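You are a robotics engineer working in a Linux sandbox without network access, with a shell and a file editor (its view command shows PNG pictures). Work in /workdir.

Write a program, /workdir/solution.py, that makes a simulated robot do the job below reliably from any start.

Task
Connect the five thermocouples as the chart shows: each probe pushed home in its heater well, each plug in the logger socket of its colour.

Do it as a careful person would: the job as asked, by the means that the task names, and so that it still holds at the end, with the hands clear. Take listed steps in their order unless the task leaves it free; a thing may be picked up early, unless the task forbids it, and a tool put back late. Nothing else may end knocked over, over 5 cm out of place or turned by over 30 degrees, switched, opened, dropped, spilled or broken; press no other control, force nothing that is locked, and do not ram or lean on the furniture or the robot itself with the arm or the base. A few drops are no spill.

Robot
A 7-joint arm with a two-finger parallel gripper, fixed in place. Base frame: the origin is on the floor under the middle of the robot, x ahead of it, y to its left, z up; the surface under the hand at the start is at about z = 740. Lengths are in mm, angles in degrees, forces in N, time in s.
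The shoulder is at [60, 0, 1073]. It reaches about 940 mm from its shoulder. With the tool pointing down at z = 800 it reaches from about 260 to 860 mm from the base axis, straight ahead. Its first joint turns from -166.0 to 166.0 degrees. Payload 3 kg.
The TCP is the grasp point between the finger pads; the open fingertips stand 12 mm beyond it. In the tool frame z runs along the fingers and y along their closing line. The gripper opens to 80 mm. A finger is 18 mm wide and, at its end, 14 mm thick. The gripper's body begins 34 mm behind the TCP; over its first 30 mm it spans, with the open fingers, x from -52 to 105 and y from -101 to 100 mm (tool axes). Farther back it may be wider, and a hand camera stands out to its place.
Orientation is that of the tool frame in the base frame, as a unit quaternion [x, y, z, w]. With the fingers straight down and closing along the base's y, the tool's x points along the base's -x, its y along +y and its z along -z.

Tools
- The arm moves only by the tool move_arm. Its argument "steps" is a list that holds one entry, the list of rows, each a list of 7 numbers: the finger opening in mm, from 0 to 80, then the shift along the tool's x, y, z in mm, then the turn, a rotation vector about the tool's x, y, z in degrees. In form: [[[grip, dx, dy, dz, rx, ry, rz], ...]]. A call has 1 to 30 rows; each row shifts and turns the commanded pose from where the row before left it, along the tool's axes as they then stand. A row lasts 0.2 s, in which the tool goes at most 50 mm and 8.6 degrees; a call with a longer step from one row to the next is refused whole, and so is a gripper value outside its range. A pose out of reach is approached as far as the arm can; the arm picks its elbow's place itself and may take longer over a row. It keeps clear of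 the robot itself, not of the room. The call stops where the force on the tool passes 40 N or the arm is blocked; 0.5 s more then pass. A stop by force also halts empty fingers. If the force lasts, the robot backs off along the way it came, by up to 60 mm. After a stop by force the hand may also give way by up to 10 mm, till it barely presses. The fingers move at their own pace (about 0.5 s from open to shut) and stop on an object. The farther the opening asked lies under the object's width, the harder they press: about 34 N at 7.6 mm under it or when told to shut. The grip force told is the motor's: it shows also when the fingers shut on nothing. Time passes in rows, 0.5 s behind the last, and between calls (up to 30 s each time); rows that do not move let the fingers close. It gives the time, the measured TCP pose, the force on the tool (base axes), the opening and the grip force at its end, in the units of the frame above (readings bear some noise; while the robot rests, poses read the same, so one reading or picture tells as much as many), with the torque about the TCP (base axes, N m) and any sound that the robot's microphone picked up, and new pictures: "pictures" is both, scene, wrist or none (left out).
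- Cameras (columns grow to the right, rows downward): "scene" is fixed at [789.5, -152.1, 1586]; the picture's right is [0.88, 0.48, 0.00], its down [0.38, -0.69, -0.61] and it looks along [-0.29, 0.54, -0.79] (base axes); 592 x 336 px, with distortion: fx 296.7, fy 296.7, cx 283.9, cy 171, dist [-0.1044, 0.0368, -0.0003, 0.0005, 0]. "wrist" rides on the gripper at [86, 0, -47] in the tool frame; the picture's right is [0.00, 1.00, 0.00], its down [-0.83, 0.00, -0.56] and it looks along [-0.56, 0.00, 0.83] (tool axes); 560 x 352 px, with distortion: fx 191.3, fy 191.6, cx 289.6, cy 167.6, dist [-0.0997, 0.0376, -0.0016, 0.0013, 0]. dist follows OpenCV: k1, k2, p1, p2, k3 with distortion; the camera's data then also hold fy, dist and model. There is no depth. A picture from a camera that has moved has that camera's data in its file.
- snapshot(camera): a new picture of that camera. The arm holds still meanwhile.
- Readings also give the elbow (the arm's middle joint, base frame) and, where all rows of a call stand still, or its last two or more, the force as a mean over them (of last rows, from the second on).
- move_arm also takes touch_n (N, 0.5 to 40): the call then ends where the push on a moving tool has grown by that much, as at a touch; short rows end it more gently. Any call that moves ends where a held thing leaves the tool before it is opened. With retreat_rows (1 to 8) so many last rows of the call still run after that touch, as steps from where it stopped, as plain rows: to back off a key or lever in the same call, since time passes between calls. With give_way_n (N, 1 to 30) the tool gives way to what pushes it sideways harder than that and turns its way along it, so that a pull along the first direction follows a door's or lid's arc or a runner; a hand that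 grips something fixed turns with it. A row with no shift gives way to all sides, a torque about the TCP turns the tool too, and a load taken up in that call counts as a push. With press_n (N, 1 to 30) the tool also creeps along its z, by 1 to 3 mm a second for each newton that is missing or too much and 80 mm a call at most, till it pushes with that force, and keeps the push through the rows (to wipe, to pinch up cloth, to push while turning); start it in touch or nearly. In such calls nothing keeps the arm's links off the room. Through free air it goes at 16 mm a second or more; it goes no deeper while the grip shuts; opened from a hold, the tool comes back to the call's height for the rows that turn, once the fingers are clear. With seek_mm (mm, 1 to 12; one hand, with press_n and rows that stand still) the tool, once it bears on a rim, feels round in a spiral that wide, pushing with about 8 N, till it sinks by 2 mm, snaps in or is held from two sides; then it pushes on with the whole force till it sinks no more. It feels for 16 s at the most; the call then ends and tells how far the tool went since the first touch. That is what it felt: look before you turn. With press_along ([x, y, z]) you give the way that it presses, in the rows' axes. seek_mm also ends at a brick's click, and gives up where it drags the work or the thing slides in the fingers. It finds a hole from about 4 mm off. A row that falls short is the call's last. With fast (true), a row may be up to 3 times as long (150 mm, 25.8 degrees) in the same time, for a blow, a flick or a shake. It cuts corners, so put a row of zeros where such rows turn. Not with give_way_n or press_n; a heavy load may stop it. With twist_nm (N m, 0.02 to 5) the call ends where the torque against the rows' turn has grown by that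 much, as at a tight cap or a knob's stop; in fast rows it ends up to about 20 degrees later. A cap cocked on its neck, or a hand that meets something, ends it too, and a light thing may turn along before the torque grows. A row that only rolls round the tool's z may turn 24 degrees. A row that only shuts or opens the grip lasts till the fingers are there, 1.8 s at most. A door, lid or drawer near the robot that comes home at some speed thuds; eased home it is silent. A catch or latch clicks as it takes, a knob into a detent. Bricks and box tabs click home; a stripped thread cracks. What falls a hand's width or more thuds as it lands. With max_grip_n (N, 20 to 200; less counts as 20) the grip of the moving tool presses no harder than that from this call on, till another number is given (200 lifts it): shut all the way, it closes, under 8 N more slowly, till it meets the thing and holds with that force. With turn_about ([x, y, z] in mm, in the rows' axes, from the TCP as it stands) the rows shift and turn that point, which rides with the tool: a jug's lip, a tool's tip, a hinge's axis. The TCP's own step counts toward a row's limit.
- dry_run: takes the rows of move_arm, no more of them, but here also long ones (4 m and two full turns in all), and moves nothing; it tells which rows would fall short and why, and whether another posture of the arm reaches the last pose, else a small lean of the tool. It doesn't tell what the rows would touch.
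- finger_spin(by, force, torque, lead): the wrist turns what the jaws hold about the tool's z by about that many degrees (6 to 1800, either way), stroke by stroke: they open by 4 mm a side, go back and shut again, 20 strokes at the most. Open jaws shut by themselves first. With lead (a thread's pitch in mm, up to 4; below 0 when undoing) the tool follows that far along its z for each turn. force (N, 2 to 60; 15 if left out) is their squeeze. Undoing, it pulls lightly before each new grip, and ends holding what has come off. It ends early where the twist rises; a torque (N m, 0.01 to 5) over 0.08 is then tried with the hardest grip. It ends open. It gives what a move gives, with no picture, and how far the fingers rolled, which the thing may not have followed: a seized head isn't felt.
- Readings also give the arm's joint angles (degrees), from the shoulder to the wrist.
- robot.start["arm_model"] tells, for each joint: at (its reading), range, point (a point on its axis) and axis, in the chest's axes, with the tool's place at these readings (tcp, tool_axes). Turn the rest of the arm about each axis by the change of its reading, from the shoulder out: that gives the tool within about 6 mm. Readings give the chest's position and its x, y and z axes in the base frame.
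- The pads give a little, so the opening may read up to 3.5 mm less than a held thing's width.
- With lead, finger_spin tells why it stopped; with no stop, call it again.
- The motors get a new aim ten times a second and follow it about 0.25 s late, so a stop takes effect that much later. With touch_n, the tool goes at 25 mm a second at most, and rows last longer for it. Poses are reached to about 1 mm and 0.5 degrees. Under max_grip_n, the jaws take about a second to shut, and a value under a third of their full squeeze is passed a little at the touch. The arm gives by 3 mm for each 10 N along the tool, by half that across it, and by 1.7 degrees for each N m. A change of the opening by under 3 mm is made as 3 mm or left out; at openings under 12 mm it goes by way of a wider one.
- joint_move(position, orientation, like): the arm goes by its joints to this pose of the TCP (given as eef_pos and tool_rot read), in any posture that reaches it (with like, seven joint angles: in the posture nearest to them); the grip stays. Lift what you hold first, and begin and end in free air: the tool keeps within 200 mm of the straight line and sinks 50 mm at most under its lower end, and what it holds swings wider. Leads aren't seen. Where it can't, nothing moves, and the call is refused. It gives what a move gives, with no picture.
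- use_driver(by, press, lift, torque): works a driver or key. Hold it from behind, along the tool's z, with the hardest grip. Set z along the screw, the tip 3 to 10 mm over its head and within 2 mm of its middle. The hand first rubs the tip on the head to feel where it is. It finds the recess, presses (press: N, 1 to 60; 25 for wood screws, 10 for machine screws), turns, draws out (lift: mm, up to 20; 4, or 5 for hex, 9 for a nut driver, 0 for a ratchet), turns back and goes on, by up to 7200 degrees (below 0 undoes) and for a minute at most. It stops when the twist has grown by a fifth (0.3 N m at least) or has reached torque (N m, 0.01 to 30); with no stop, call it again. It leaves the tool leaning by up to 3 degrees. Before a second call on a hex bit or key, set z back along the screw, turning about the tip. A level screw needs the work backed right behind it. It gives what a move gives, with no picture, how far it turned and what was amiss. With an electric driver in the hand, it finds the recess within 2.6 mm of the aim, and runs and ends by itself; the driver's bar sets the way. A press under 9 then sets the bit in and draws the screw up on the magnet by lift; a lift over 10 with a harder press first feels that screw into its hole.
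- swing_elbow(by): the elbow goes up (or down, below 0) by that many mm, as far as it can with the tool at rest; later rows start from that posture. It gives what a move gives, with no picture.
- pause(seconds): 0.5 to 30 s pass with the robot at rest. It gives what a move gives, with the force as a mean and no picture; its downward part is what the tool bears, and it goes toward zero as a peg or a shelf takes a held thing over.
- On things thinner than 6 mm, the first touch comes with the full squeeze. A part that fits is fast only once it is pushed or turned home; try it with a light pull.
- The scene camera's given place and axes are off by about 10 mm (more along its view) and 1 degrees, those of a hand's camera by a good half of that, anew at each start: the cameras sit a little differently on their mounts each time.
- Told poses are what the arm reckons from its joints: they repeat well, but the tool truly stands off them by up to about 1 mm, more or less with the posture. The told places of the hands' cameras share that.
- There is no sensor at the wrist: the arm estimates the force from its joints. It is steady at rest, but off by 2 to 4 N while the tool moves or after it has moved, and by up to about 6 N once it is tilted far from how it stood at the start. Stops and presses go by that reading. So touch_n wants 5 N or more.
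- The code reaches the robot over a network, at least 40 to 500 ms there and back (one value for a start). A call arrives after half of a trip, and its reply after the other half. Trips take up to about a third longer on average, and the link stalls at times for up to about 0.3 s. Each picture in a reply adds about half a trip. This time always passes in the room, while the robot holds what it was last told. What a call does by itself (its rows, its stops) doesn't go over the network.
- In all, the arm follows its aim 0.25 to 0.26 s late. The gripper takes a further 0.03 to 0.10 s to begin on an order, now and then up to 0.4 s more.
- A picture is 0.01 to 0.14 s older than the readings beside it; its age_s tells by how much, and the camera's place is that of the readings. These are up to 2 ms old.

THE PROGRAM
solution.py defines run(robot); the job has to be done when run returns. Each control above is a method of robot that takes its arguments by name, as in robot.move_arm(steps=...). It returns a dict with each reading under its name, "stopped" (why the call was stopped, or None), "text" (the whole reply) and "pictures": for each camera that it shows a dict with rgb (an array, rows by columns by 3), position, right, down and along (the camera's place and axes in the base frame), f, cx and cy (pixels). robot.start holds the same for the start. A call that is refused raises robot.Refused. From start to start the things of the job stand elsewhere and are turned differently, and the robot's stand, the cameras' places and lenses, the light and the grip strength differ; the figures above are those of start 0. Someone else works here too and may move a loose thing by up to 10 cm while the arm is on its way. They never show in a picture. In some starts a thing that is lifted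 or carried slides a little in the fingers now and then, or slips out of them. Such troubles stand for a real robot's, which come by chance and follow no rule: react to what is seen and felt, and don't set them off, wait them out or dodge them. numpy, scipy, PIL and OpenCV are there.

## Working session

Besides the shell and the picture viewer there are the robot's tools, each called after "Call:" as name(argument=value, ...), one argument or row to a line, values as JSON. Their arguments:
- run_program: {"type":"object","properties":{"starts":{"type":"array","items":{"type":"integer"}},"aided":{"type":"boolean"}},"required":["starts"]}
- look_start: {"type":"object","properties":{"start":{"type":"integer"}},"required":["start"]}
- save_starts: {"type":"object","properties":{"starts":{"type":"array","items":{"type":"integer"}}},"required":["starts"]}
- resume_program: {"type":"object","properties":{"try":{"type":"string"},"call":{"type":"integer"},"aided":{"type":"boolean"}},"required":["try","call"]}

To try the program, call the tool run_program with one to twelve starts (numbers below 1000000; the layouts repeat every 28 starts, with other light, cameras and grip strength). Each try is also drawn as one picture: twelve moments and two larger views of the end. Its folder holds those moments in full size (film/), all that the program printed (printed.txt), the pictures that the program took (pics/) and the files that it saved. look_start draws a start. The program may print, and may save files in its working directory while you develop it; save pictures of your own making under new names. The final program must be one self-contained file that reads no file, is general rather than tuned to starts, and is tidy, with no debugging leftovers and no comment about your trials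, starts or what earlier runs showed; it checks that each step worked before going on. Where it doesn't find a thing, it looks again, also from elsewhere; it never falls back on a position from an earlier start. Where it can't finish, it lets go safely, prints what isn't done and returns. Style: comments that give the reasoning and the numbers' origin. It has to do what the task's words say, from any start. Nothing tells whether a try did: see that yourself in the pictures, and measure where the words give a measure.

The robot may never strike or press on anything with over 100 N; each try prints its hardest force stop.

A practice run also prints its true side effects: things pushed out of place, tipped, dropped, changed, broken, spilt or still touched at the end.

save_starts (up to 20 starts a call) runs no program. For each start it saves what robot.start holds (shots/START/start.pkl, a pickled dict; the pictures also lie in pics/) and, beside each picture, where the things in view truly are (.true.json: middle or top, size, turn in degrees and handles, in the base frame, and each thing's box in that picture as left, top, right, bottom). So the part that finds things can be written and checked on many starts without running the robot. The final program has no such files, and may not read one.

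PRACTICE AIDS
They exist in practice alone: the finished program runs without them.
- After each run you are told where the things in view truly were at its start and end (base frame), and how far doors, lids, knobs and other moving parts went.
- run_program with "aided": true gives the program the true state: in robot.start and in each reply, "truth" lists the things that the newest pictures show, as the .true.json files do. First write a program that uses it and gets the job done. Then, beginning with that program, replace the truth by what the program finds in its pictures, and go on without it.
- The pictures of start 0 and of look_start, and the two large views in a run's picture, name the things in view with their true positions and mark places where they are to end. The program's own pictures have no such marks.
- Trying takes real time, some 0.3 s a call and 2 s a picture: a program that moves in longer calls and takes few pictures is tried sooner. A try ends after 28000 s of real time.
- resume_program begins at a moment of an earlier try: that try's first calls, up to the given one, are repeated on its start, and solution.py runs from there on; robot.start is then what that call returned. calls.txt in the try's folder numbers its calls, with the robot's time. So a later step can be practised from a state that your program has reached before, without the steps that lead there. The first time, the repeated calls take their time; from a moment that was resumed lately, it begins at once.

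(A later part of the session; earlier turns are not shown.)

View /workdir/v/b.png

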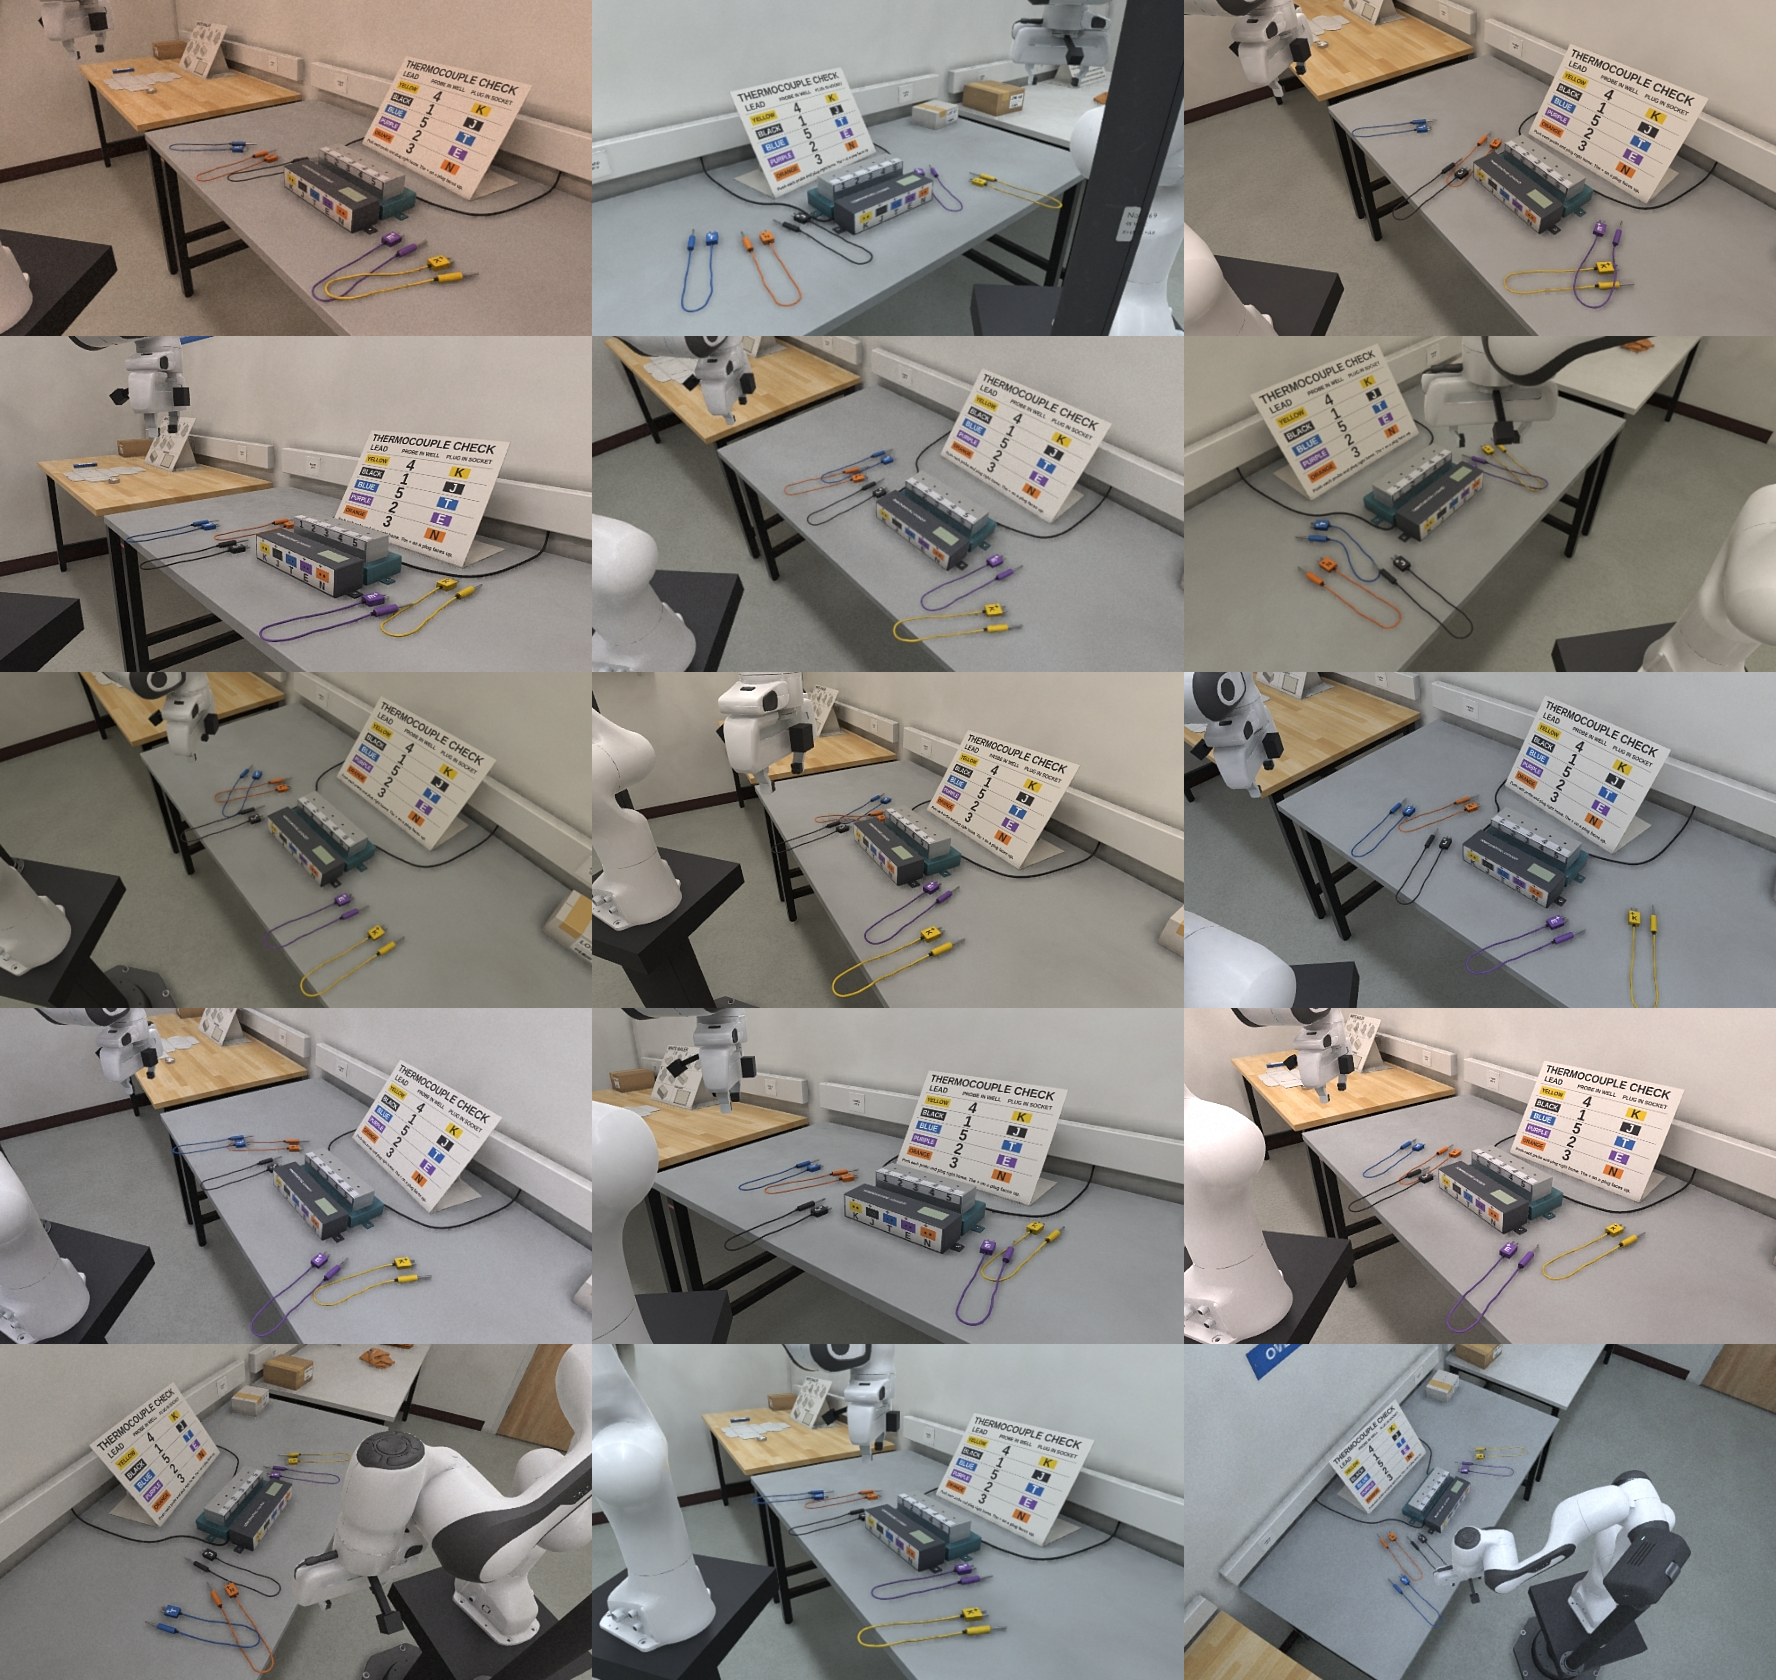

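```bash
cd /workdir; python3 -c "
import pickle,json,numpy as np
for i in range(28):
    t=json.load(open(f'shots/{i}/pics/000_scene.true.json'))['things']
    s=''
    for x in t:
        if 'lead' in x['name']: s+=' |'+x['name'][:3]
        elif 'thermocouple p' in x['name']: s+=' %s(%d,%d,%d y%d)'%(x['name'][13:15],*x['centre'],x['yaw'])
        else: s+=' ??'+str(x)
    print(i,s)
"
```

```text
0  |yel pl(730,189,746 y-20) pr(773,179,747 y-20) |bla pl(349,525,746 y-21) pr(310,546,747 y-21) |blu pl(231,693,746 y-46) pr(204,728,747 y-46) |pur pl(706,335,746 y-83) pr(716,292,747 y-83) |ora pl(254,575,746 y-37) pr(222,605,747 y-37)
1  |yel pl(610,213,746 y-27) pr(652,198,747 y-27) |bla pl(271,547,746 y-52) pr(247,585,747 y-52) |blu pl(200,766,746 y-39) pr(169,798,747 y-39) |pur pl(623,376,746 y-50) pr(655,345,747 y-50) |ora pl(339,769,746 y-29) pr(303,795,747 y-29)
2  |yel pl(821,250,746 y-29) pr(862,233,747 y-29) |bla pl(462,549,746 y-46) pr(434,584,747 y-46) |blu pl(271,675,746 y-66) pr(258,717,747 y-66) |pur pl(782,345,746 y-57) pr(810,311,747 y-57) |ora pl(420,649,746 y-75) pr(414,693,747 y-75)
3  |yel pl(870,254,746 y-30) pr(910,236,747 y-30) |bla pl(454,520,746 y-39) pr(423,552,747 y-39) |blu pl(529,719,746 y-72) pr(521,762,747 y-72) |pur pl(745,308,746 y-64) pr(769,270,747 y-64) |ora pl(335,587,746 y-64) pr(320,629,747 y-64)
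4  |yel pl(828,270,746 y-7) pr(872,270,747 y-7) |bla pl(483,656,746 y-52) pr(460,694,747 y-52) |blu pl(282,723,746 y-41) pr(251,755,747 y-37) |pur pl(624,249,746 y-58) pr(652,215,747 y-58) |ora pl(336,644,746 y-57) pr(311,677,747 y-53)
5  |yel pl(687,160,746 y-64) pr(711,123,747 y-64) |bla pl(394,545,746 y-33) pr(360,573,747 y-33) |blu pl(237,698,746 y-51) pr(214,735,747 y-51) |pur pl(540,186,746 y-50) pr(573,156,747 y-50) |ora pl(240,537,746 y-51) pr(216,574,747 y-51)
6  |yel pl(806,332,746 y-58) pr(833,297,747 y-58) |bla pl(340,510,746 y-29) pr(304,535,747 y-29) |blu pl(335,766,746 y-53) pr(312,804,747 y-53) |pur pl(638,286,746 y-34) pr(677,266,747 y-34) |ora pl(435,638,746 y-62) pr(419,679,747 y-62)
7  |yel pl(731,118,746 y-58) pr(760,84,747 y-60) |bla pl(400,490,746 y-53) pr(377,528,747 y-50) |blu pl(428,674,746 y-43) pr(400,708,747 y-43) |pur pl(604,161,746 y-17) pr(649,158,747 y-15) |ora pl(320,554,746 y-33) pr(283,578,747 y-26)
8  |yel pl(600,242,746 y-18) pr(643,233,747 y-18) |bla pl(262,573,746 y-56) pr(228,599,747 y-44) |blu pl(391,787,746 y-10) pr(349,799,747 y-10) |pur pl(662,405,746 y-39) pr(699,381,747 y-39) |ora pl(246,703,746 y-38) pr(214,734,747 y-36)
9  |yel pl(824,332,746 y-69) pr(845,292,747 y-69) |bla pl(402,409,746 y-11) pr(360,423,747 y-11) |blu pl(263,648,746 y-35) pr(230,678,747 y-35) |pur pl(688,239,746 y-67) pr(710,201,747 y-67) |ora pl(458,689,746 y-28) pr(422,714,747 y-28)
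10  |yel pl(833,153,746 y-14) pr(877,148,747 y-14) |bla pl(507,531,746 y-34) pr(473,559,747 y-34) |blu pl(343,686,746 y-31) pr(308,712,747 y-31) |pur pl(777,253,746 y-63) pr(801,216,747 y-63) |ora pl(421,583,746 y-53) pr(398,621,747 y-53)
11  |yel pl(659,229,746 y-53) pr(690,198,747 y-53) |bla pl(304,544,746 y-12) pr(262,557,747 y-12) |blu pl(159,692,746 y-46) pr(132,727,747 y-46) |pur pl(628,342,746 y-64) pr(652,304,747 y-64) |ora pl(402,671,746 y-55) pr(381,710,747 y-55)
12  |yel pl(790,165,746 y-12) pr(834,161,747 y-12) |bla pl(435,512,746 y-38) pr(406,542,747 y-42) |blu pl(287,663,746 y-14) pr(246,678,747 y-14) |pur pl(794,321,746 y-25) pr(836,307,747 y-25) |ora pl(487,617,746 y-54) pr(465,655,747 y-54)
13  |yel pl(801,278,746 y-59) pr(825,242,747 y-69) |bla pl(502,662,746 y-55) pr(481,701,747 y-55) |blu pl(270,741,746 y-82) pr(269,786,747 y-82) |pur pl(716,342,746 y-43) pr(752,316,747 y-45) |ora pl(384,692,746 y-41) pr(354,724,747 y-41)
14  |yel pl(601,150,746 y-34) pr(641,129,747 y-34) |bla pl(368,600,746 y-29) pr(332,625,747 y-29) |blu pl(263,778,746 y-68) pr(251,821,747 y-68) |pur pl(654,315,746 y-77) pr(668,273,747 y-77) |ora pl(278,657,746 y-56) pr(258,696,747 y-56)
15  |yel pl(746,306,746 y-80) pr(759,264,747 y-80) |bla pl(385,580,747 y-33) pr(351,608,747 y-33) |blu pl(228,779,746 y-72) pr(219,822,747 y-72) |pur pl(746,423,746 y-20) pr(789,412,747 y-20) |ora pl(468,732,746 y-23) pr(430,754,747 y-23)
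16  |yel pl(853,356,746 y-48) pr(887,327,747 y-48) |bla pl(399,511,746 y-51) pr(375,548,747 y-51) |blu pl(275,678,746 y-49) pr(250,715,747 y-49) |pur pl(706,278,746 y-59) pr(733,243,747 y-59) |ora pl(504,720,746 y-50) pr(480,757,747 y-50)
17  |yel pl(764,138,746 y-81) pr(776,95,747 y-81) |bla pl(497,528,746 y-50) pr(473,566,747 y-50) |blu pl(516,692,746 y-56) pr(495,731,747 y-56) |pur pl(792,281,746 y-60) pr(818,245,747 y-60) |ora pl(429,593,746 y-68) pr(416,636,747 y-67)
18  |yel pl(804,241,746 y-67) pr(826,203,747 y-68) |bla pl(389,511,746 y-50) pr(365,548,747 y-50) |blu pl(533,708,746 y-12) pr(491,722,747 y-12) |pur pl(724,309,746 y-33) pr(763,287,747 y-36) |ora pl(404,677,746 y-42) pr(375,710,747 y-42)
19  |yel pl(852,171,746 y-48) pr(885,141,747 y-48) |bla pl(479,499,746 y-54) pr(458,537,747 y-54) |blu pl(434,718,747 y-9) pr(392,730,747 y-16) |pur pl(766,252,746 y-54) pr(796,219,747 y-54) |ora pl(536,661,746 y-61) pr(518,701,747 y-60)
20  |yel pl(709,105,746 y-44) pr(744,78,747 y-44) |bla pl(363,479,746 y-35) pr(330,508,747 y-35) |blu pl(430,730,746 y-19) pr(390,749,747 y-19) |pur pl(682,261,746 y-30) pr(722,244,747 y-30) |ora pl(464,586,746 y-49) pr(439,623,747 y-49)
21  |yel pl(792,268,746 y-21) pr(835,257,747 y-21) |bla pl(376,567,746 y-24) pr(338,590,747 y-24) |blu pl(275,720,746 y-33) pr(241,749,747 y-33) |pur pl(611,275,746 y-72) pr(629,234,747 y-72) |ora pl(463,718,746 y-66) pr(449,760,747 y-66)
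22  |yel pl(762,329,746 y-67) pr(784,291,747 y-67) |bla pl(363,610,746 y-46) pr(336,645,747 y-46) |blu pl(214,710,747 y-61) pr(197,751,747 y-61) |pur pl(572,288,746 y-29) pr(613,271,747 y-29) |ora pl(396,735,746 y-73) pr(388,778,747 y-73)
23  |yel pl(793,350,746 y-54) pr(822,317,747 y-53) |bla pl(326,489,746 y-52) pr(303,526,747 y-52) |blu pl(309,768,746 y-53) pr(287,806,747 y-53) |pur pl(661,289,746 y-34) pr(697,267,747 y-35) |ora pl(404,680,746 y-72) pr(395,723,747 y-72)
24  |yel pl(744,325,746 y-50) pr(776,294,747 y-50) |bla pl(269,504,746 y-36) pr(236,534,747 y-36) |blu pl(197,698,746 y-20) pr(157,718,747 y-20) |pur pl(509,225,746 y-27) pr(550,209,747 y-27) |ora pl(321,668,746 y-25) pr(284,692,747 y-25)
25  |yel pl(747,286,746 y-13) pr(791,281,747 y-13) |bla pl(406,656,746 y-49) pr(382,693,747 y-49) |blu pl(257,777,746 y-32) pr(222,803,747 y-35) |pur pl(688,374,746 y-29) pr(729,358,747 y-29) |ora pl(275,623,746 y-77) pr(272,668,747 y-77)
26  |yel pl(621,156,746 y-67) pr(643,118,747 y-67) |bla pl(297,526,746 y-46) pr(270,561,747 y-46) |blu pl(103,632,746 y-67) pr(91,674,747 y-67) |pur pl(594,313,746 y-59) pr(621,278,747 y-59) |ora pl(275,678,746 y-58) pr(256,718,747 y-58)
27  |yel pl(841,226,746 y-10) pr(885,223,747 y-10) |bla pl(483,580,746 y-65) pr(469,622,747 y-65) |blu pl(318,688,746 y-61) pr(301,729,747 y-61) |pur pl(779,317,746 y-22) pr(822,305,747 y-22) |ora pl(525,701,746 y-67) pr(512,743,747 y-67)
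```

Call:
look_start(
  start=2,
)

```text
clock: 0.0
eef_pos: [510.8, 111.0, 1007.0]
tool_rot: [0.0, 1.0, 0.0, 0.0]
wrist_force: [0.0, 0.0, 0.0]
wrist_torque: [0.0, 0.0, 0.0]
gripper_width: 80.1
grasp_force: 0.1
joint angles: [13.8, -9.4, 0.0, 139.5, 0.0, 49.9, 13.8]
elbow: [89.1, 7.1, 1398.0]
chest position: [0.0, -0.0, 1073.1]
chest axes: [[1.0, 0.0004, 0.0], [-0.0004, 1.0, 0.0], [0.0, 0.0, 1.0]]
pictures: runs/003_start2/pics/000_scene.png, runs/003_start2/pics/000_wrist.png
```

```bash
cd /workdir; python3 -c "
import cv2,numpy as np
a=cv2.imread('shots/2/pics/000_scene.png')[70:330,150:520]; 
b=cv2.imread('shots/23/pics/000_scene.png')[50:310,150:520]
cv2.imwrite('v/a.png',cv2.resize(np.vstack([a,b]),None,fx=3.5,fy=3.5,interpolation=cv2.INTER_CUBIC))
"; ls runs
```

```text
003_start2
```

View /workdir/v/a.png

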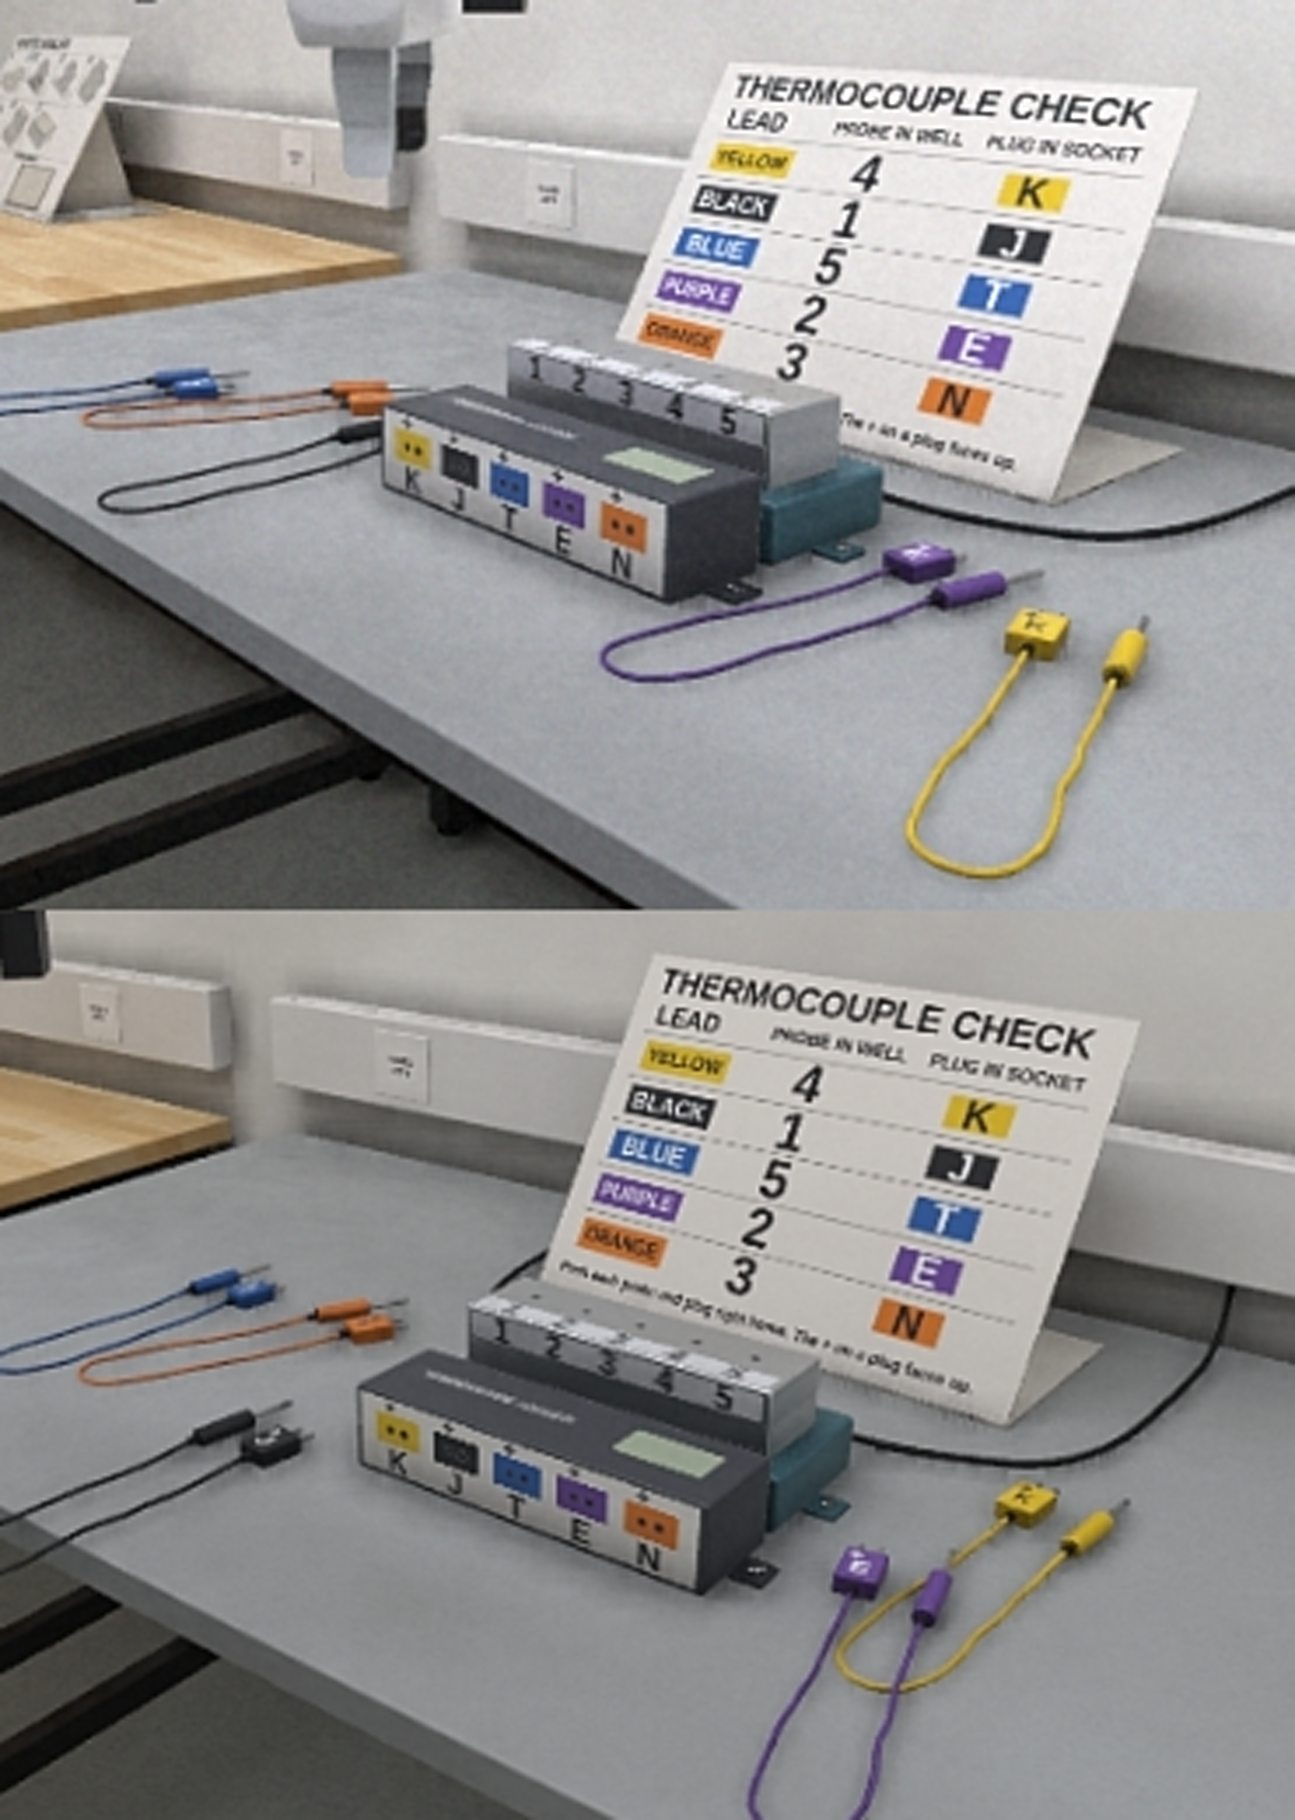

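```bash
cd /workdir; mkdir -p dev; cat > dev/lib0.py <<'EOF'
import time, pickle
import numpy as np, cv2
from scipy.spatial.transform import Rotation as Rot
Z=np.array([0,0,1.0])
def unit(v):
    v=np.asarray(v,float); return v/np.linalg.norm(v)
def K_of(p): return np.array([[p['f'],0,p['cx']],[0,p.get('fy',p['f']),p['cy']],[0,0,1.0]])
def R_of(p):
    M=np.array([p['right'],p['down'],p['along']],float).T
    u,_,vt=np.linalg.svd(M); return u@vt
def rays(p,uv):
    n=cv2.undistortPointsIter(np.asarray(uv,float).reshape(-1,1,2),K_of(p),np.asarray(p['dist'],float),None,None,(3,50,1e-9)).reshape(-1,2)
    return np.c_[n,np.ones(len(n))]@R_of(p).T
def on_plane(p,uv,z):
    d=rays(p,uv); o=np.asarray(p['position'],float)
    return o+d*((z-o[2])/d[:,2])[:,None]
def proj(p,X):
    c=(np.asarray(X,float).reshape(-1,3)-p['position'])@R_of(p)
    return cv2.projectPoints(c,np.zeros(3),np.zeros(3),K_of(p),np.asarray(p['dist'],float))[0].reshape(-1,2)
def tool_R(az,lean=0,flip=False):
    u=np.array([np.cos(np.radians(az)),np.sin(np.radians(az)),0]); a=np.radians(lean)
    z=-np.cos(a)*Z+np.sin(a)*u; x=-np.cos(a)*u-np.sin(a)*Z
    if flip: x=-x
    return np.array([x,np.cross(z,x),z]).T
class Arm:
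    def __init__(s,robot):
        s.r=robot; s.take(robot.start); s.grip=80.0; s.log=[]
    def take(s,rep):
        s.rep=rep
        if 'eef_pos' in rep:
            s.p=np.array(rep['eef_pos'],float); s.R=Rot.from_quat(rep['tool_rot']).as_matrix()
        return rep
    def rows(s,p,R,grip,step,turn):
        rv=Rot.from_matrix(s.R.T@R).as_rotvec(); d=np.asarray(p,float)-s.p
        n=int(max(1,np.ceil(np.linalg.norm(d)/step),np.ceil(np.degrees(np.linalg.norm(rv))/turn)))
        out=[];Rk=s.R
        for k in range(n):
            out.append([float(grip)]+list(map(float,Rk.T@d/n))+list(map(float,np.degrees(rv)/n)))
            Rk=Rk@Rot.from_rotvec(rv/n).as_matrix()
        return out
    def go(s,p,R=None,grip=None,step=40,turn=8,pictures=None,**kw):
        if R is None: R=s.R
        if grip is not None: s.grip=grip
        t=time.time()
        rows=s.rows(p,R,s.grip,step,turn)
        while rows:
            k=dict(kw)
            if len(rows)<=30 and pictures: k['pictures']=pictures
            s.take(s.r.move_arm(steps=[rows[:30]],**k)); rows=rows[30:]
            if s.rep['stopped']: break
        e=np.degrees(np.linalg.norm(Rot.from_matrix(s.R.T@R).as_rotvec()))
        print('go',np.round(p,1),'err',np.round(s.p-p,1),round(e,2),'F',s.rep['wrist_force'],'w',s.rep['gripper_width'],s.rep['grasp_force'],'q',s.rep['joint angles'],'t',s.rep['clock'],'real %.1f'%(time.time()-t),s.rep['stopped'])
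        if pictures: s.keep()
        return s.rep
    def keep(s):
        s.log.append(dict(p=s.p,R=s.R,pics=s.rep.get('pictures'),truth=s.rep.get('truth'),w=s.rep.get('gripper_width')))
    def save(s): pickle.dump(s.log,open('log.pkl','wb'))
EOF
python3 -c "
import sys; sys.path.insert(0,'dev')
from lib0 import *
d=pickle.load(open('shots/2/start.pkl','rb')); p=d['pictures']['scene']
print(on_plane(p,[[267.7,197.7],[328,220]],770))
print(on_plane(p,[[150+383/3.5,70+487/3.5],[150+668/3.5,70+603/3.5],[150+757/3.5,70+568/3.5],[150+882/3.5,70+530/3.5],[150+1050/3.5,70+500/3.5]],740))
print(on_plane(p,[[150+510/3.5,70+343/3.5],[150+770/3.5,70+415/3.5],[150+840/3.5,70+395/3.5]],815))
"
```

```text
[[480.70503749 506.13714039 770.        ]
 [623.27758661 360.83377124 770.        ]]
[[459.94514691 506.42857754 740.        ]
 [648.58278997 316.10711447 740.        ]
 [705.14146505 372.84468637 740.        ]
 [793.77827673 443.76966546 740.        ]
 [922.46098266 509.96278723 740.        ]]
[[542.11388436 635.25895193 815.        ]
 [717.9727628  447.51702011 815.        ]
 [771.19209549 500.03884063 815.        ]]
```

```bash
cd /workdir; cat > dev/e1.py <<'EOF'
def run(robot):
    A=Arm(robot)
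    az=44.5; u=np.array([np.cos(np.radians(az)),np.sin(np.radians(az)),0]); v=np.cross(Z,u)
    c=np.array([552,433,740.])
    def at(a,b,h): return c+a*u+b*v+h*Z
    A.go(at(-60,0,260),tool_R(az),pictures='both')
    print(A.rep['text']); print(A.rep.keys())
    A.go(at(0,0,200),tool_R(az,-20),pictures='wrist')
    A.go(at(60,0,130),tool_R(az,0),pictures='wrist')
    A.go(at(60,70,130),tool_R(az,0),pictures='wrist')
    A.go(at(60,-70,130),tool_R(az,0),pictures='both')
    A.go(at(-70,-70,130),tool_R(az,0))
    A.go(at(-50,-70,60),tool_R(az,0),pictures='both')
    A.go(at(-50,0,60),tool_R(az,0),pictures='wrist')
    A.go(at(-50,70,60),tool_R(az,0),pictures='wrist')
    A.go(at(-70,0,160),tool_R(az,0))
    A.go([780,320,880],tool_R(33,0),pictures='wrist')
    A.go([785,322,790],tool_R(33,0),pictures='both')
    A.go([700,200,950],tool_R(33,0))
    A.go([590,-130,900],tool_R(0,0),pictures='scene')
    A.go([590,-130,900],tool_R(90,0),pictures='scene')
    A.go([590,-130,900],tool_R(90,0),grip=14)
    A.go([590,-130,900],tool_R(90,0),grip=14,pictures='both')
    A.save()
EOF
cat dev/lib0.py dev/e1.py > solution.py
```

```text
(no output)
```

Call:
run_program(
  starts=[2],
  aided=true,
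)

```text
start 2: the program ran to its end; ended at 33 s after 17 calls; force stops 3, the hardest at 172 N; side effects: none; picture: runs/004_start2/film.png
truly, at the start (base frame, mm): yellow thermocouple lead middle [776.0, 121.0, 742.0]; thermocouple plug middle [821.0, 250.0, 746.0], turned -29.0 degrees; thermocouple probe middle [862.0, 233.0, 747.0], turned -29.0 degrees; black thermocouple lead middle [350.0, 470.0, 742.0]; thermocouple plug middle [462.0, 549.0, 746.0], turned -46.0 degrees; thermocouple probe middle [434.0, 584.0, 747.0], turned -46.0 degrees; blue thermocouple lead middle [139.0, 640.0, 742.0]; thermocouple plug middle [271.0, 675.0, 746.0], turned -66.0 degrees; thermocouple probe middle [258.0, 717.0, 747.0], turned -66.0 degrees; purple thermocouple lead middle [681.0, 254.0, 742.0]; thermocouple plug middle [782.0, 345.0, 746.0], turned -57.0 degrees; thermocouple probe middle [810.0, 311.0, 747.0], turned -57.0 degrees; orange thermocouple lead middle [286.0, 629.0, 742.0]; thermocouple plug middle [420.0, 649.0, 746.0], turned -75.0 degrees; thermocouple probe middle [414.0, 693.0, 747.0], turned -75.0 degrees
truly, at the end (base frame, mm): yellow thermocouple lead middle [776.0, 121.0, 742.0]; thermocouple plug middle [821.0, 250.0, 746.0], turned -29.0 degrees; thermocouple probe middle [862.0, 233.0, 747.0], turned -29.0 degrees; black thermocouple lead middle [350.0, 470.0, 742.0]; blue thermocouple lead middle [139.0, 640.0, 742.0]; purple thermocouple lead middle [681.0, 254.0, 742.0]; thermocouple plug middle [782.0, 345.0, 746.0], turned -57.0 degrees; thermocouple probe middle [810.0, 311.0, 747.0], turned -57.0 degrees; orange thermocouple lead middle [286.0, 629.0, 742.0]
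, 85.9, -10.6, 52.1, 2.8] t 6.2 real 1.1 None
go [545.7 525.  870. ] err [ 0.1  0.6 -0.8] 0.31 F [-0.5, 1.1, -1.7] w 80.1 0.1 q [37.3, 43.4, 12.6, 85.5, -11.1, 52.0, 8.8] t 7.7 real 1.1 None
go [643.9 425.1 870. ] err [ 0.2 -0.5 -0.4] 0.42 F [-0.2, 1.1, -2.9] w 80.1 0.0 q [27.1, 44.7, 11.4, 82.9, -9.6, 53.6, -3.6] t 9.3 real 1.5 None
go [551.1 334.  870. ] err [-1.   1.4 -0.8] 0.43 F [0.3, 1.2, -3.3] w 80.1 0.0 q [21.9, 24.7, 12.6, 117.7, -8.1, 38.4, -4.4] t 11.9 real 1.1 None
go [565.4 348.  800. ] err [-1.6 -1.4 12.3] 0.66 F [-0.7, 0.0, -2.9] w 80.1 0.0 q [23.6, 33.9, 10.9, 112.5, -10.8, 35.1, -3.3] t 13.2 real 1.3 stopped in row 2: the force on the tool passed its limit at 172 N (the readings are from after the stop); the commanded pose is now the measured one
go [516.3 398.  800. ] err [ 38.7 -38.5  12.4] 0.14 F [0.2, 0.9, -0.9] w 80.1 0.6 q [25.0, 33.8, 11.0, 112.9, -10.9, 34.4, -1.2] t 14.6 real 1.1 stopped in row 2: the force on the tool passed its limit at 40 N (the readings are from after the stop); the commanded pose is now the measured one
go [467.3 447.9 800. ] err [ 47.3 -44.1  12.5] 0.27 F [0.1, 1.7, -4.2] w 80.1 0.0 q [30.0, 33.2, 11.6, 114.0, -11.5, 33.6, 4.8] t 16.1 real 1.2 stopped in row 4: the force on the tool passed its limit at 40 N (the readings are from after the stop); the commanded pose is now the measured one
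go [502.1 383.9 900. ] err [-0.3 -0.7 -1.1] 0.3 F [0.2, -0.5, -4.4] w 80.1 0.1 q [26.9, 20.1, 14.3, 119.8, -7.6, 40.6, 1.8] t 17.5 real 0.7 None
go [780 320 880] err [-0.8 -0.3 -0.2] 0.36 F [-0.7, 0.5, -2.2] w 80.1 0.1 q [20.3, 59.9, 7.0, 53.2, -6.6, 67.5, -6.6] t 20.1 real 1.6 None
go [785 322 790] err [ 1.7 -0.3  2.3] 0.28 F [3.7, -1.6, -1.7] w 80.1 0.1 q [20.9, 71.5, 6.5, 45.1, -6.8, 63.7, -6.9] t 21.5 real 1.4 None
go [700 200 950] err [-0.8  0.2 -1.4] 0.49 F [-0.3, 0.3, -3.3] w 80.1 0.1 q [10.5, 28.3, 7.9, 97.7, -4.6, 54.0, -13.3] t 23.8 real 1.1 None
go [ 590 -130  900] err [-1.   0.3 -0.1] 0.34 F [-0.2, 0.1, -3.6] w 80.1 0.0 q [-8.1, 14.0, -5.6, 128.1, 2.0, 38.1, -14.9] t 26.4 real 1.6 None
go [ 590 -130  900] err [0.4 0.1 0.2] 0.27 F [-1.2, 0.7, -2.2] w 80.1 0.1 q [-19.4, 14.2, 5.6, 127.9, -2.4, 38.1, -102.1] t 29.8 real 2.0 None
go [ 590 -130  900] err [0.3 0.2 0.4] 0.33 F [-0.4, -0.6, -1.8] w 14.0 0.2 q [-19.5, 14.0, 5.7, 128.3, -2.2, 37.4, -102.3] t 30.9 real 0.5 None
go [ 590 -130  900] err [ 0.3 -0.8  0.1] 0.27 F [-1.1, -0.3, -1.6] w 14.0 0.0 q [-19.5, 14.2, 5.6, 127.9, -2.4, 38.1, -102.2] t 32.5 real 1.4 None
```

```bash
cd /workdir; ls runs/004_start2 runs/004_start2/pics; head -30 runs/004_start2/printed.txt | cut -c1-400; cat > dev/sheet.py <<'EOF'
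import sys,cv2,numpy as np
def sheet(ims,cols,scale=1.0,out='v/a.png',labels=None):
    ims=[cv2.resize(i,None,fx=scale,fy=scale,interpolation=cv2.INTER_CUBIC if scale>1 else cv2.INTER_AREA) for i in ims]
    h=max(i.shape[0] for i in ims); w=max(i.shape[1] for i in ims)
    rows=(len(ims)+cols-1)//cols
    S=np.zeros((rows*h,cols*w,3),np.uint8)
    for k,i in enumerate(ims):
        if i.ndim==2: i=cv2.cvtColor(i,cv2.COLOR_GRAY2BGR)
        S[k//cols*h:k//cols*h+i.shape[0],k%cols*w:k%cols*w+i.shape[1]]=i
        if labels: cv2.putText(S,str(labels[k]),(k%cols*w+4,k//cols*h+14),0,0.45,(0,255,0),1)
    cv2.imwrite('/workdir/'+out,S)
if __name__=='__main__':
    fs=sys.argv[3:]
    sheet([cv2.imread(f) for f in fs],int(sys.argv[1]),float(sys.argv[2]),labels=[f.split('/')[-1] for f in fs])
EOF
python3 dev/sheet.py 3 1 runs/004_start2/pics/*.png
```

```text
runs/004_start2:
calls.txt
film
film.png
log.pkl
pics
printed.txt
solution.py

runs/004_start2/pics:
000_scene.json
000_scene.png
000_wrist.json
000_wrist.png
001_scene.json
001_scene.png
001_wrist.json
001_wrist.png
002_wrist.json
002_wrist.png
003_wrist.json
003_wrist.png
004_wrist.json
004_wrist.png
005_scene.json
005_scene.png
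005_wrist.json
005_wrist.png
007_scene.json
007_scene.png
007_wrist.json
007_wrist.png
008_wrist.json
008_wrist.png
009_wrist.json
009_wrist.png
011_wrist.json
011_wrist.png
013_scene.json
013_scene.png
013_wrist.json
013_wrist.png
015_scene.json
015_scene.png
016_scene.json
016_scene.png
018_scene.json
018_scene.png
018_wrist.json
018_wrist.png
go [ 509.2  390.9 1000. ] err [ 0.8 -0.6 -0.1] 0.25 F [-1.0, -0.3, -4.6] w 80.1 0.1 q [27.6, 12.5, 14.0, 113.6, -3.9, 54.1, -0.9] t 3.0 real 2.0 None
clock: 3.0
eef_pos: [510.0, 390.3, 999.9]
tool_rot: [-0.378, 0.926, 0.0, 0.002]
wrist_force: [-1.0, -0.3, -4.6]
wrist_torque: [0.11, 0.03, -0.01]
gripper_width: 80.1
grasp_force: 0.1
joint angles: [27.6, 12.5, 14.0, 113.6, -3.9, 54.1, -0.9]
elbow: [180.8, 86.2, 1364.0]
joints allow a turn about the tool's z of: [120.0, -210.0]
chest position: [0.0, -0.0, 1073.1]
chest axes: [[1.0, 0.0, 0.0], [0.0, 1.0, 0.0], [0.0, 0.0, 1.0]]
dict_keys(['stopped', 'text', 'clock', 'eef_pos', 'tool_rot', 'wrist_force', 'wrist_torque', 'gripper_width', 'grasp_force', 'joint angles', 'elbow', "joints allow a turn about the tool's z of", 'chest position', 'chest axes', 'truth', 'pictures'])
go [552. 433. 940.] err [ 0.1  0.2 -1.1] 0.51 F [-0.3, -0.5, -2.7] w 80.1 0.1 q [32.6, 40.3, 12.4, 77.1, -8.1, 84.0, 1.5] t 4.8 real 1.2 None
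go [594.8 475.1 870. ] err [-0.9 -0.5  1.7] 0.36 F [0.2, -2.2, -3.2] w 80.1 0.1 q [32.2, 42.9, 11.9, 85.9, -10.6, 52.1, 2.8] t 6.2 real 1.1 None
go [545.7 525.  870. ] err [ 0.1  0.6 -0.8] 0.31 F [-0.5, 1.1, -1.7] w 80.1 0.1 q [37.3, 43.4, 12.6, 85.5, -11.1, 52.0, 8.8] t 7.7 real 1.1 None
go [643.9 425.1 870. ] err [ 0.2 -0.5 -0.4] 0.42 F [-0.2, 1.1, -2.9] w 80.1 0.0 q [27.1, 44.7, 11.4, 82.9, -9.6, 53.6, -3.6] t 9.3 real 1.5 None
go [551.1 334.  870. ] err [-1.   1.4 -0.8] 0.43 F [0.3, 1.2, -3.3] w 80.1 0.0 q [21.9, 24.7, 12.6, 117.7, -8.1, 38.4, -4.4] t 11.9 real 1.1 None
go [565.4 348.  800. ] err [-1.6 -1.4 12.3] 0.66 F [-0.7, 0.0, -2.9] w 80.1 0.0 q [23.6, 33.9, 10.9, 112.5, -10.8, 35.1, -3.3] t 13.2 real 1.3 stopped in row 2: the force on the tool passed its limit at 172 N (the readings are from after the stop); the commanded pose is now the measured one
go [516.3 398.  800. ] err [ 38.7 -38.5  12.4] 0.14 F [0.2, 0.9, -0.9] w 80.1 0.6 q [25.0, 33.8, 11.0, 112.9, -10.9, 34.4, -1.2] t 14.6 real 1.1 stopped in row 2: the force on the tool passed its limit at 40 N (the readings are from after the stop); the commanded pose is now the measured one
go [467.3 447.9 800. ] err [ 47.3 -44.1  12.5] 0.27 F [0.1, 1.7, -4.2] w 80.1 0.0 q [30.0, 33.2, 11.6, 114.0, -11.5, 33.6, 4.8] t 16.1 real 1.2 stopped in row 4: the force on the tool passed its limit at 40 N (the readings are from after the stop); the commanded pose is now the measured one
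go [502.1 383.9 900. ] err [-0.3 -0.7 -1.1] 0.3 F [0.2, -0.5, -4.4] w 80.1 0.1 q [26.9, 20.1, 14.3, 119.8, -7.6, 40.6, 1.8] t 17.5 real 0.7 None
go [780 320 880] err [-0.8 -0.3 -0.2] 0.36 F [-0.7, 0.5, -2.2] w 80.1 0.1 q [20.3, 59.9, 7.0, 53.2, -6.6, 67.5, -6.6] t 20.1 real 1.6 None
go [785 322 790] err [ 1.7 -0.3  2.3] 0.28 F [3.7, -1.6, -1.7] w 80.1 0.1 q [20.9, 71.5, 6.5, 45.1, -6.8, 63.7, -6.9] t 21.5 real 1.4 None
go [700 200 950] err [-0.8  0.2 -1.4] 0.49 F [-0.3, 0.3, -3.3] w 80.1 0.1 q [10.5, 28.3, 7.9, 97.7, -4.6, 54.0, -13.3] t 23.8 real 1.1 None
go [ 590 -130  900] err [-1.   0.3 -0.1] 0.34 F [-0.2, 0.1, -3.6] w 80.1 0.0 q [-8.1, 14.0, -5.6, 128.1, 2.0, 38.1, -14.9] t 26.4 real 1.6 None
go [ 590 -130  900] err [0.4 0.1 0.2] 0.27 F [-1.2, 0.7, -2.2] w 80.1 0.1 q [-19.4, 14.2, 5.6, 127.9, -2.4, 38.1, -102.1] t 29.8 real 2.0 None
go [ 590 -130  900] err [0.3 0.2 0.4] 0.33 F [-0.4, -0.6, -1.8] w 14.0 0.2 q [-19.5, 14.0, 5.7, 128.3, -2.2, 37.4, -102.3] t 30.9 real 0.5 None
go [ 590 -130  900] err [ 0.3 -0.8  0.1] 0.27 F [-1.1, -0.3, -1.6] w 14.0 0.0 q [-19.5, 14.2, 5.6, 127.9, -2.4, 38.1, -102.2] t 32.5 real 1.4 None
```

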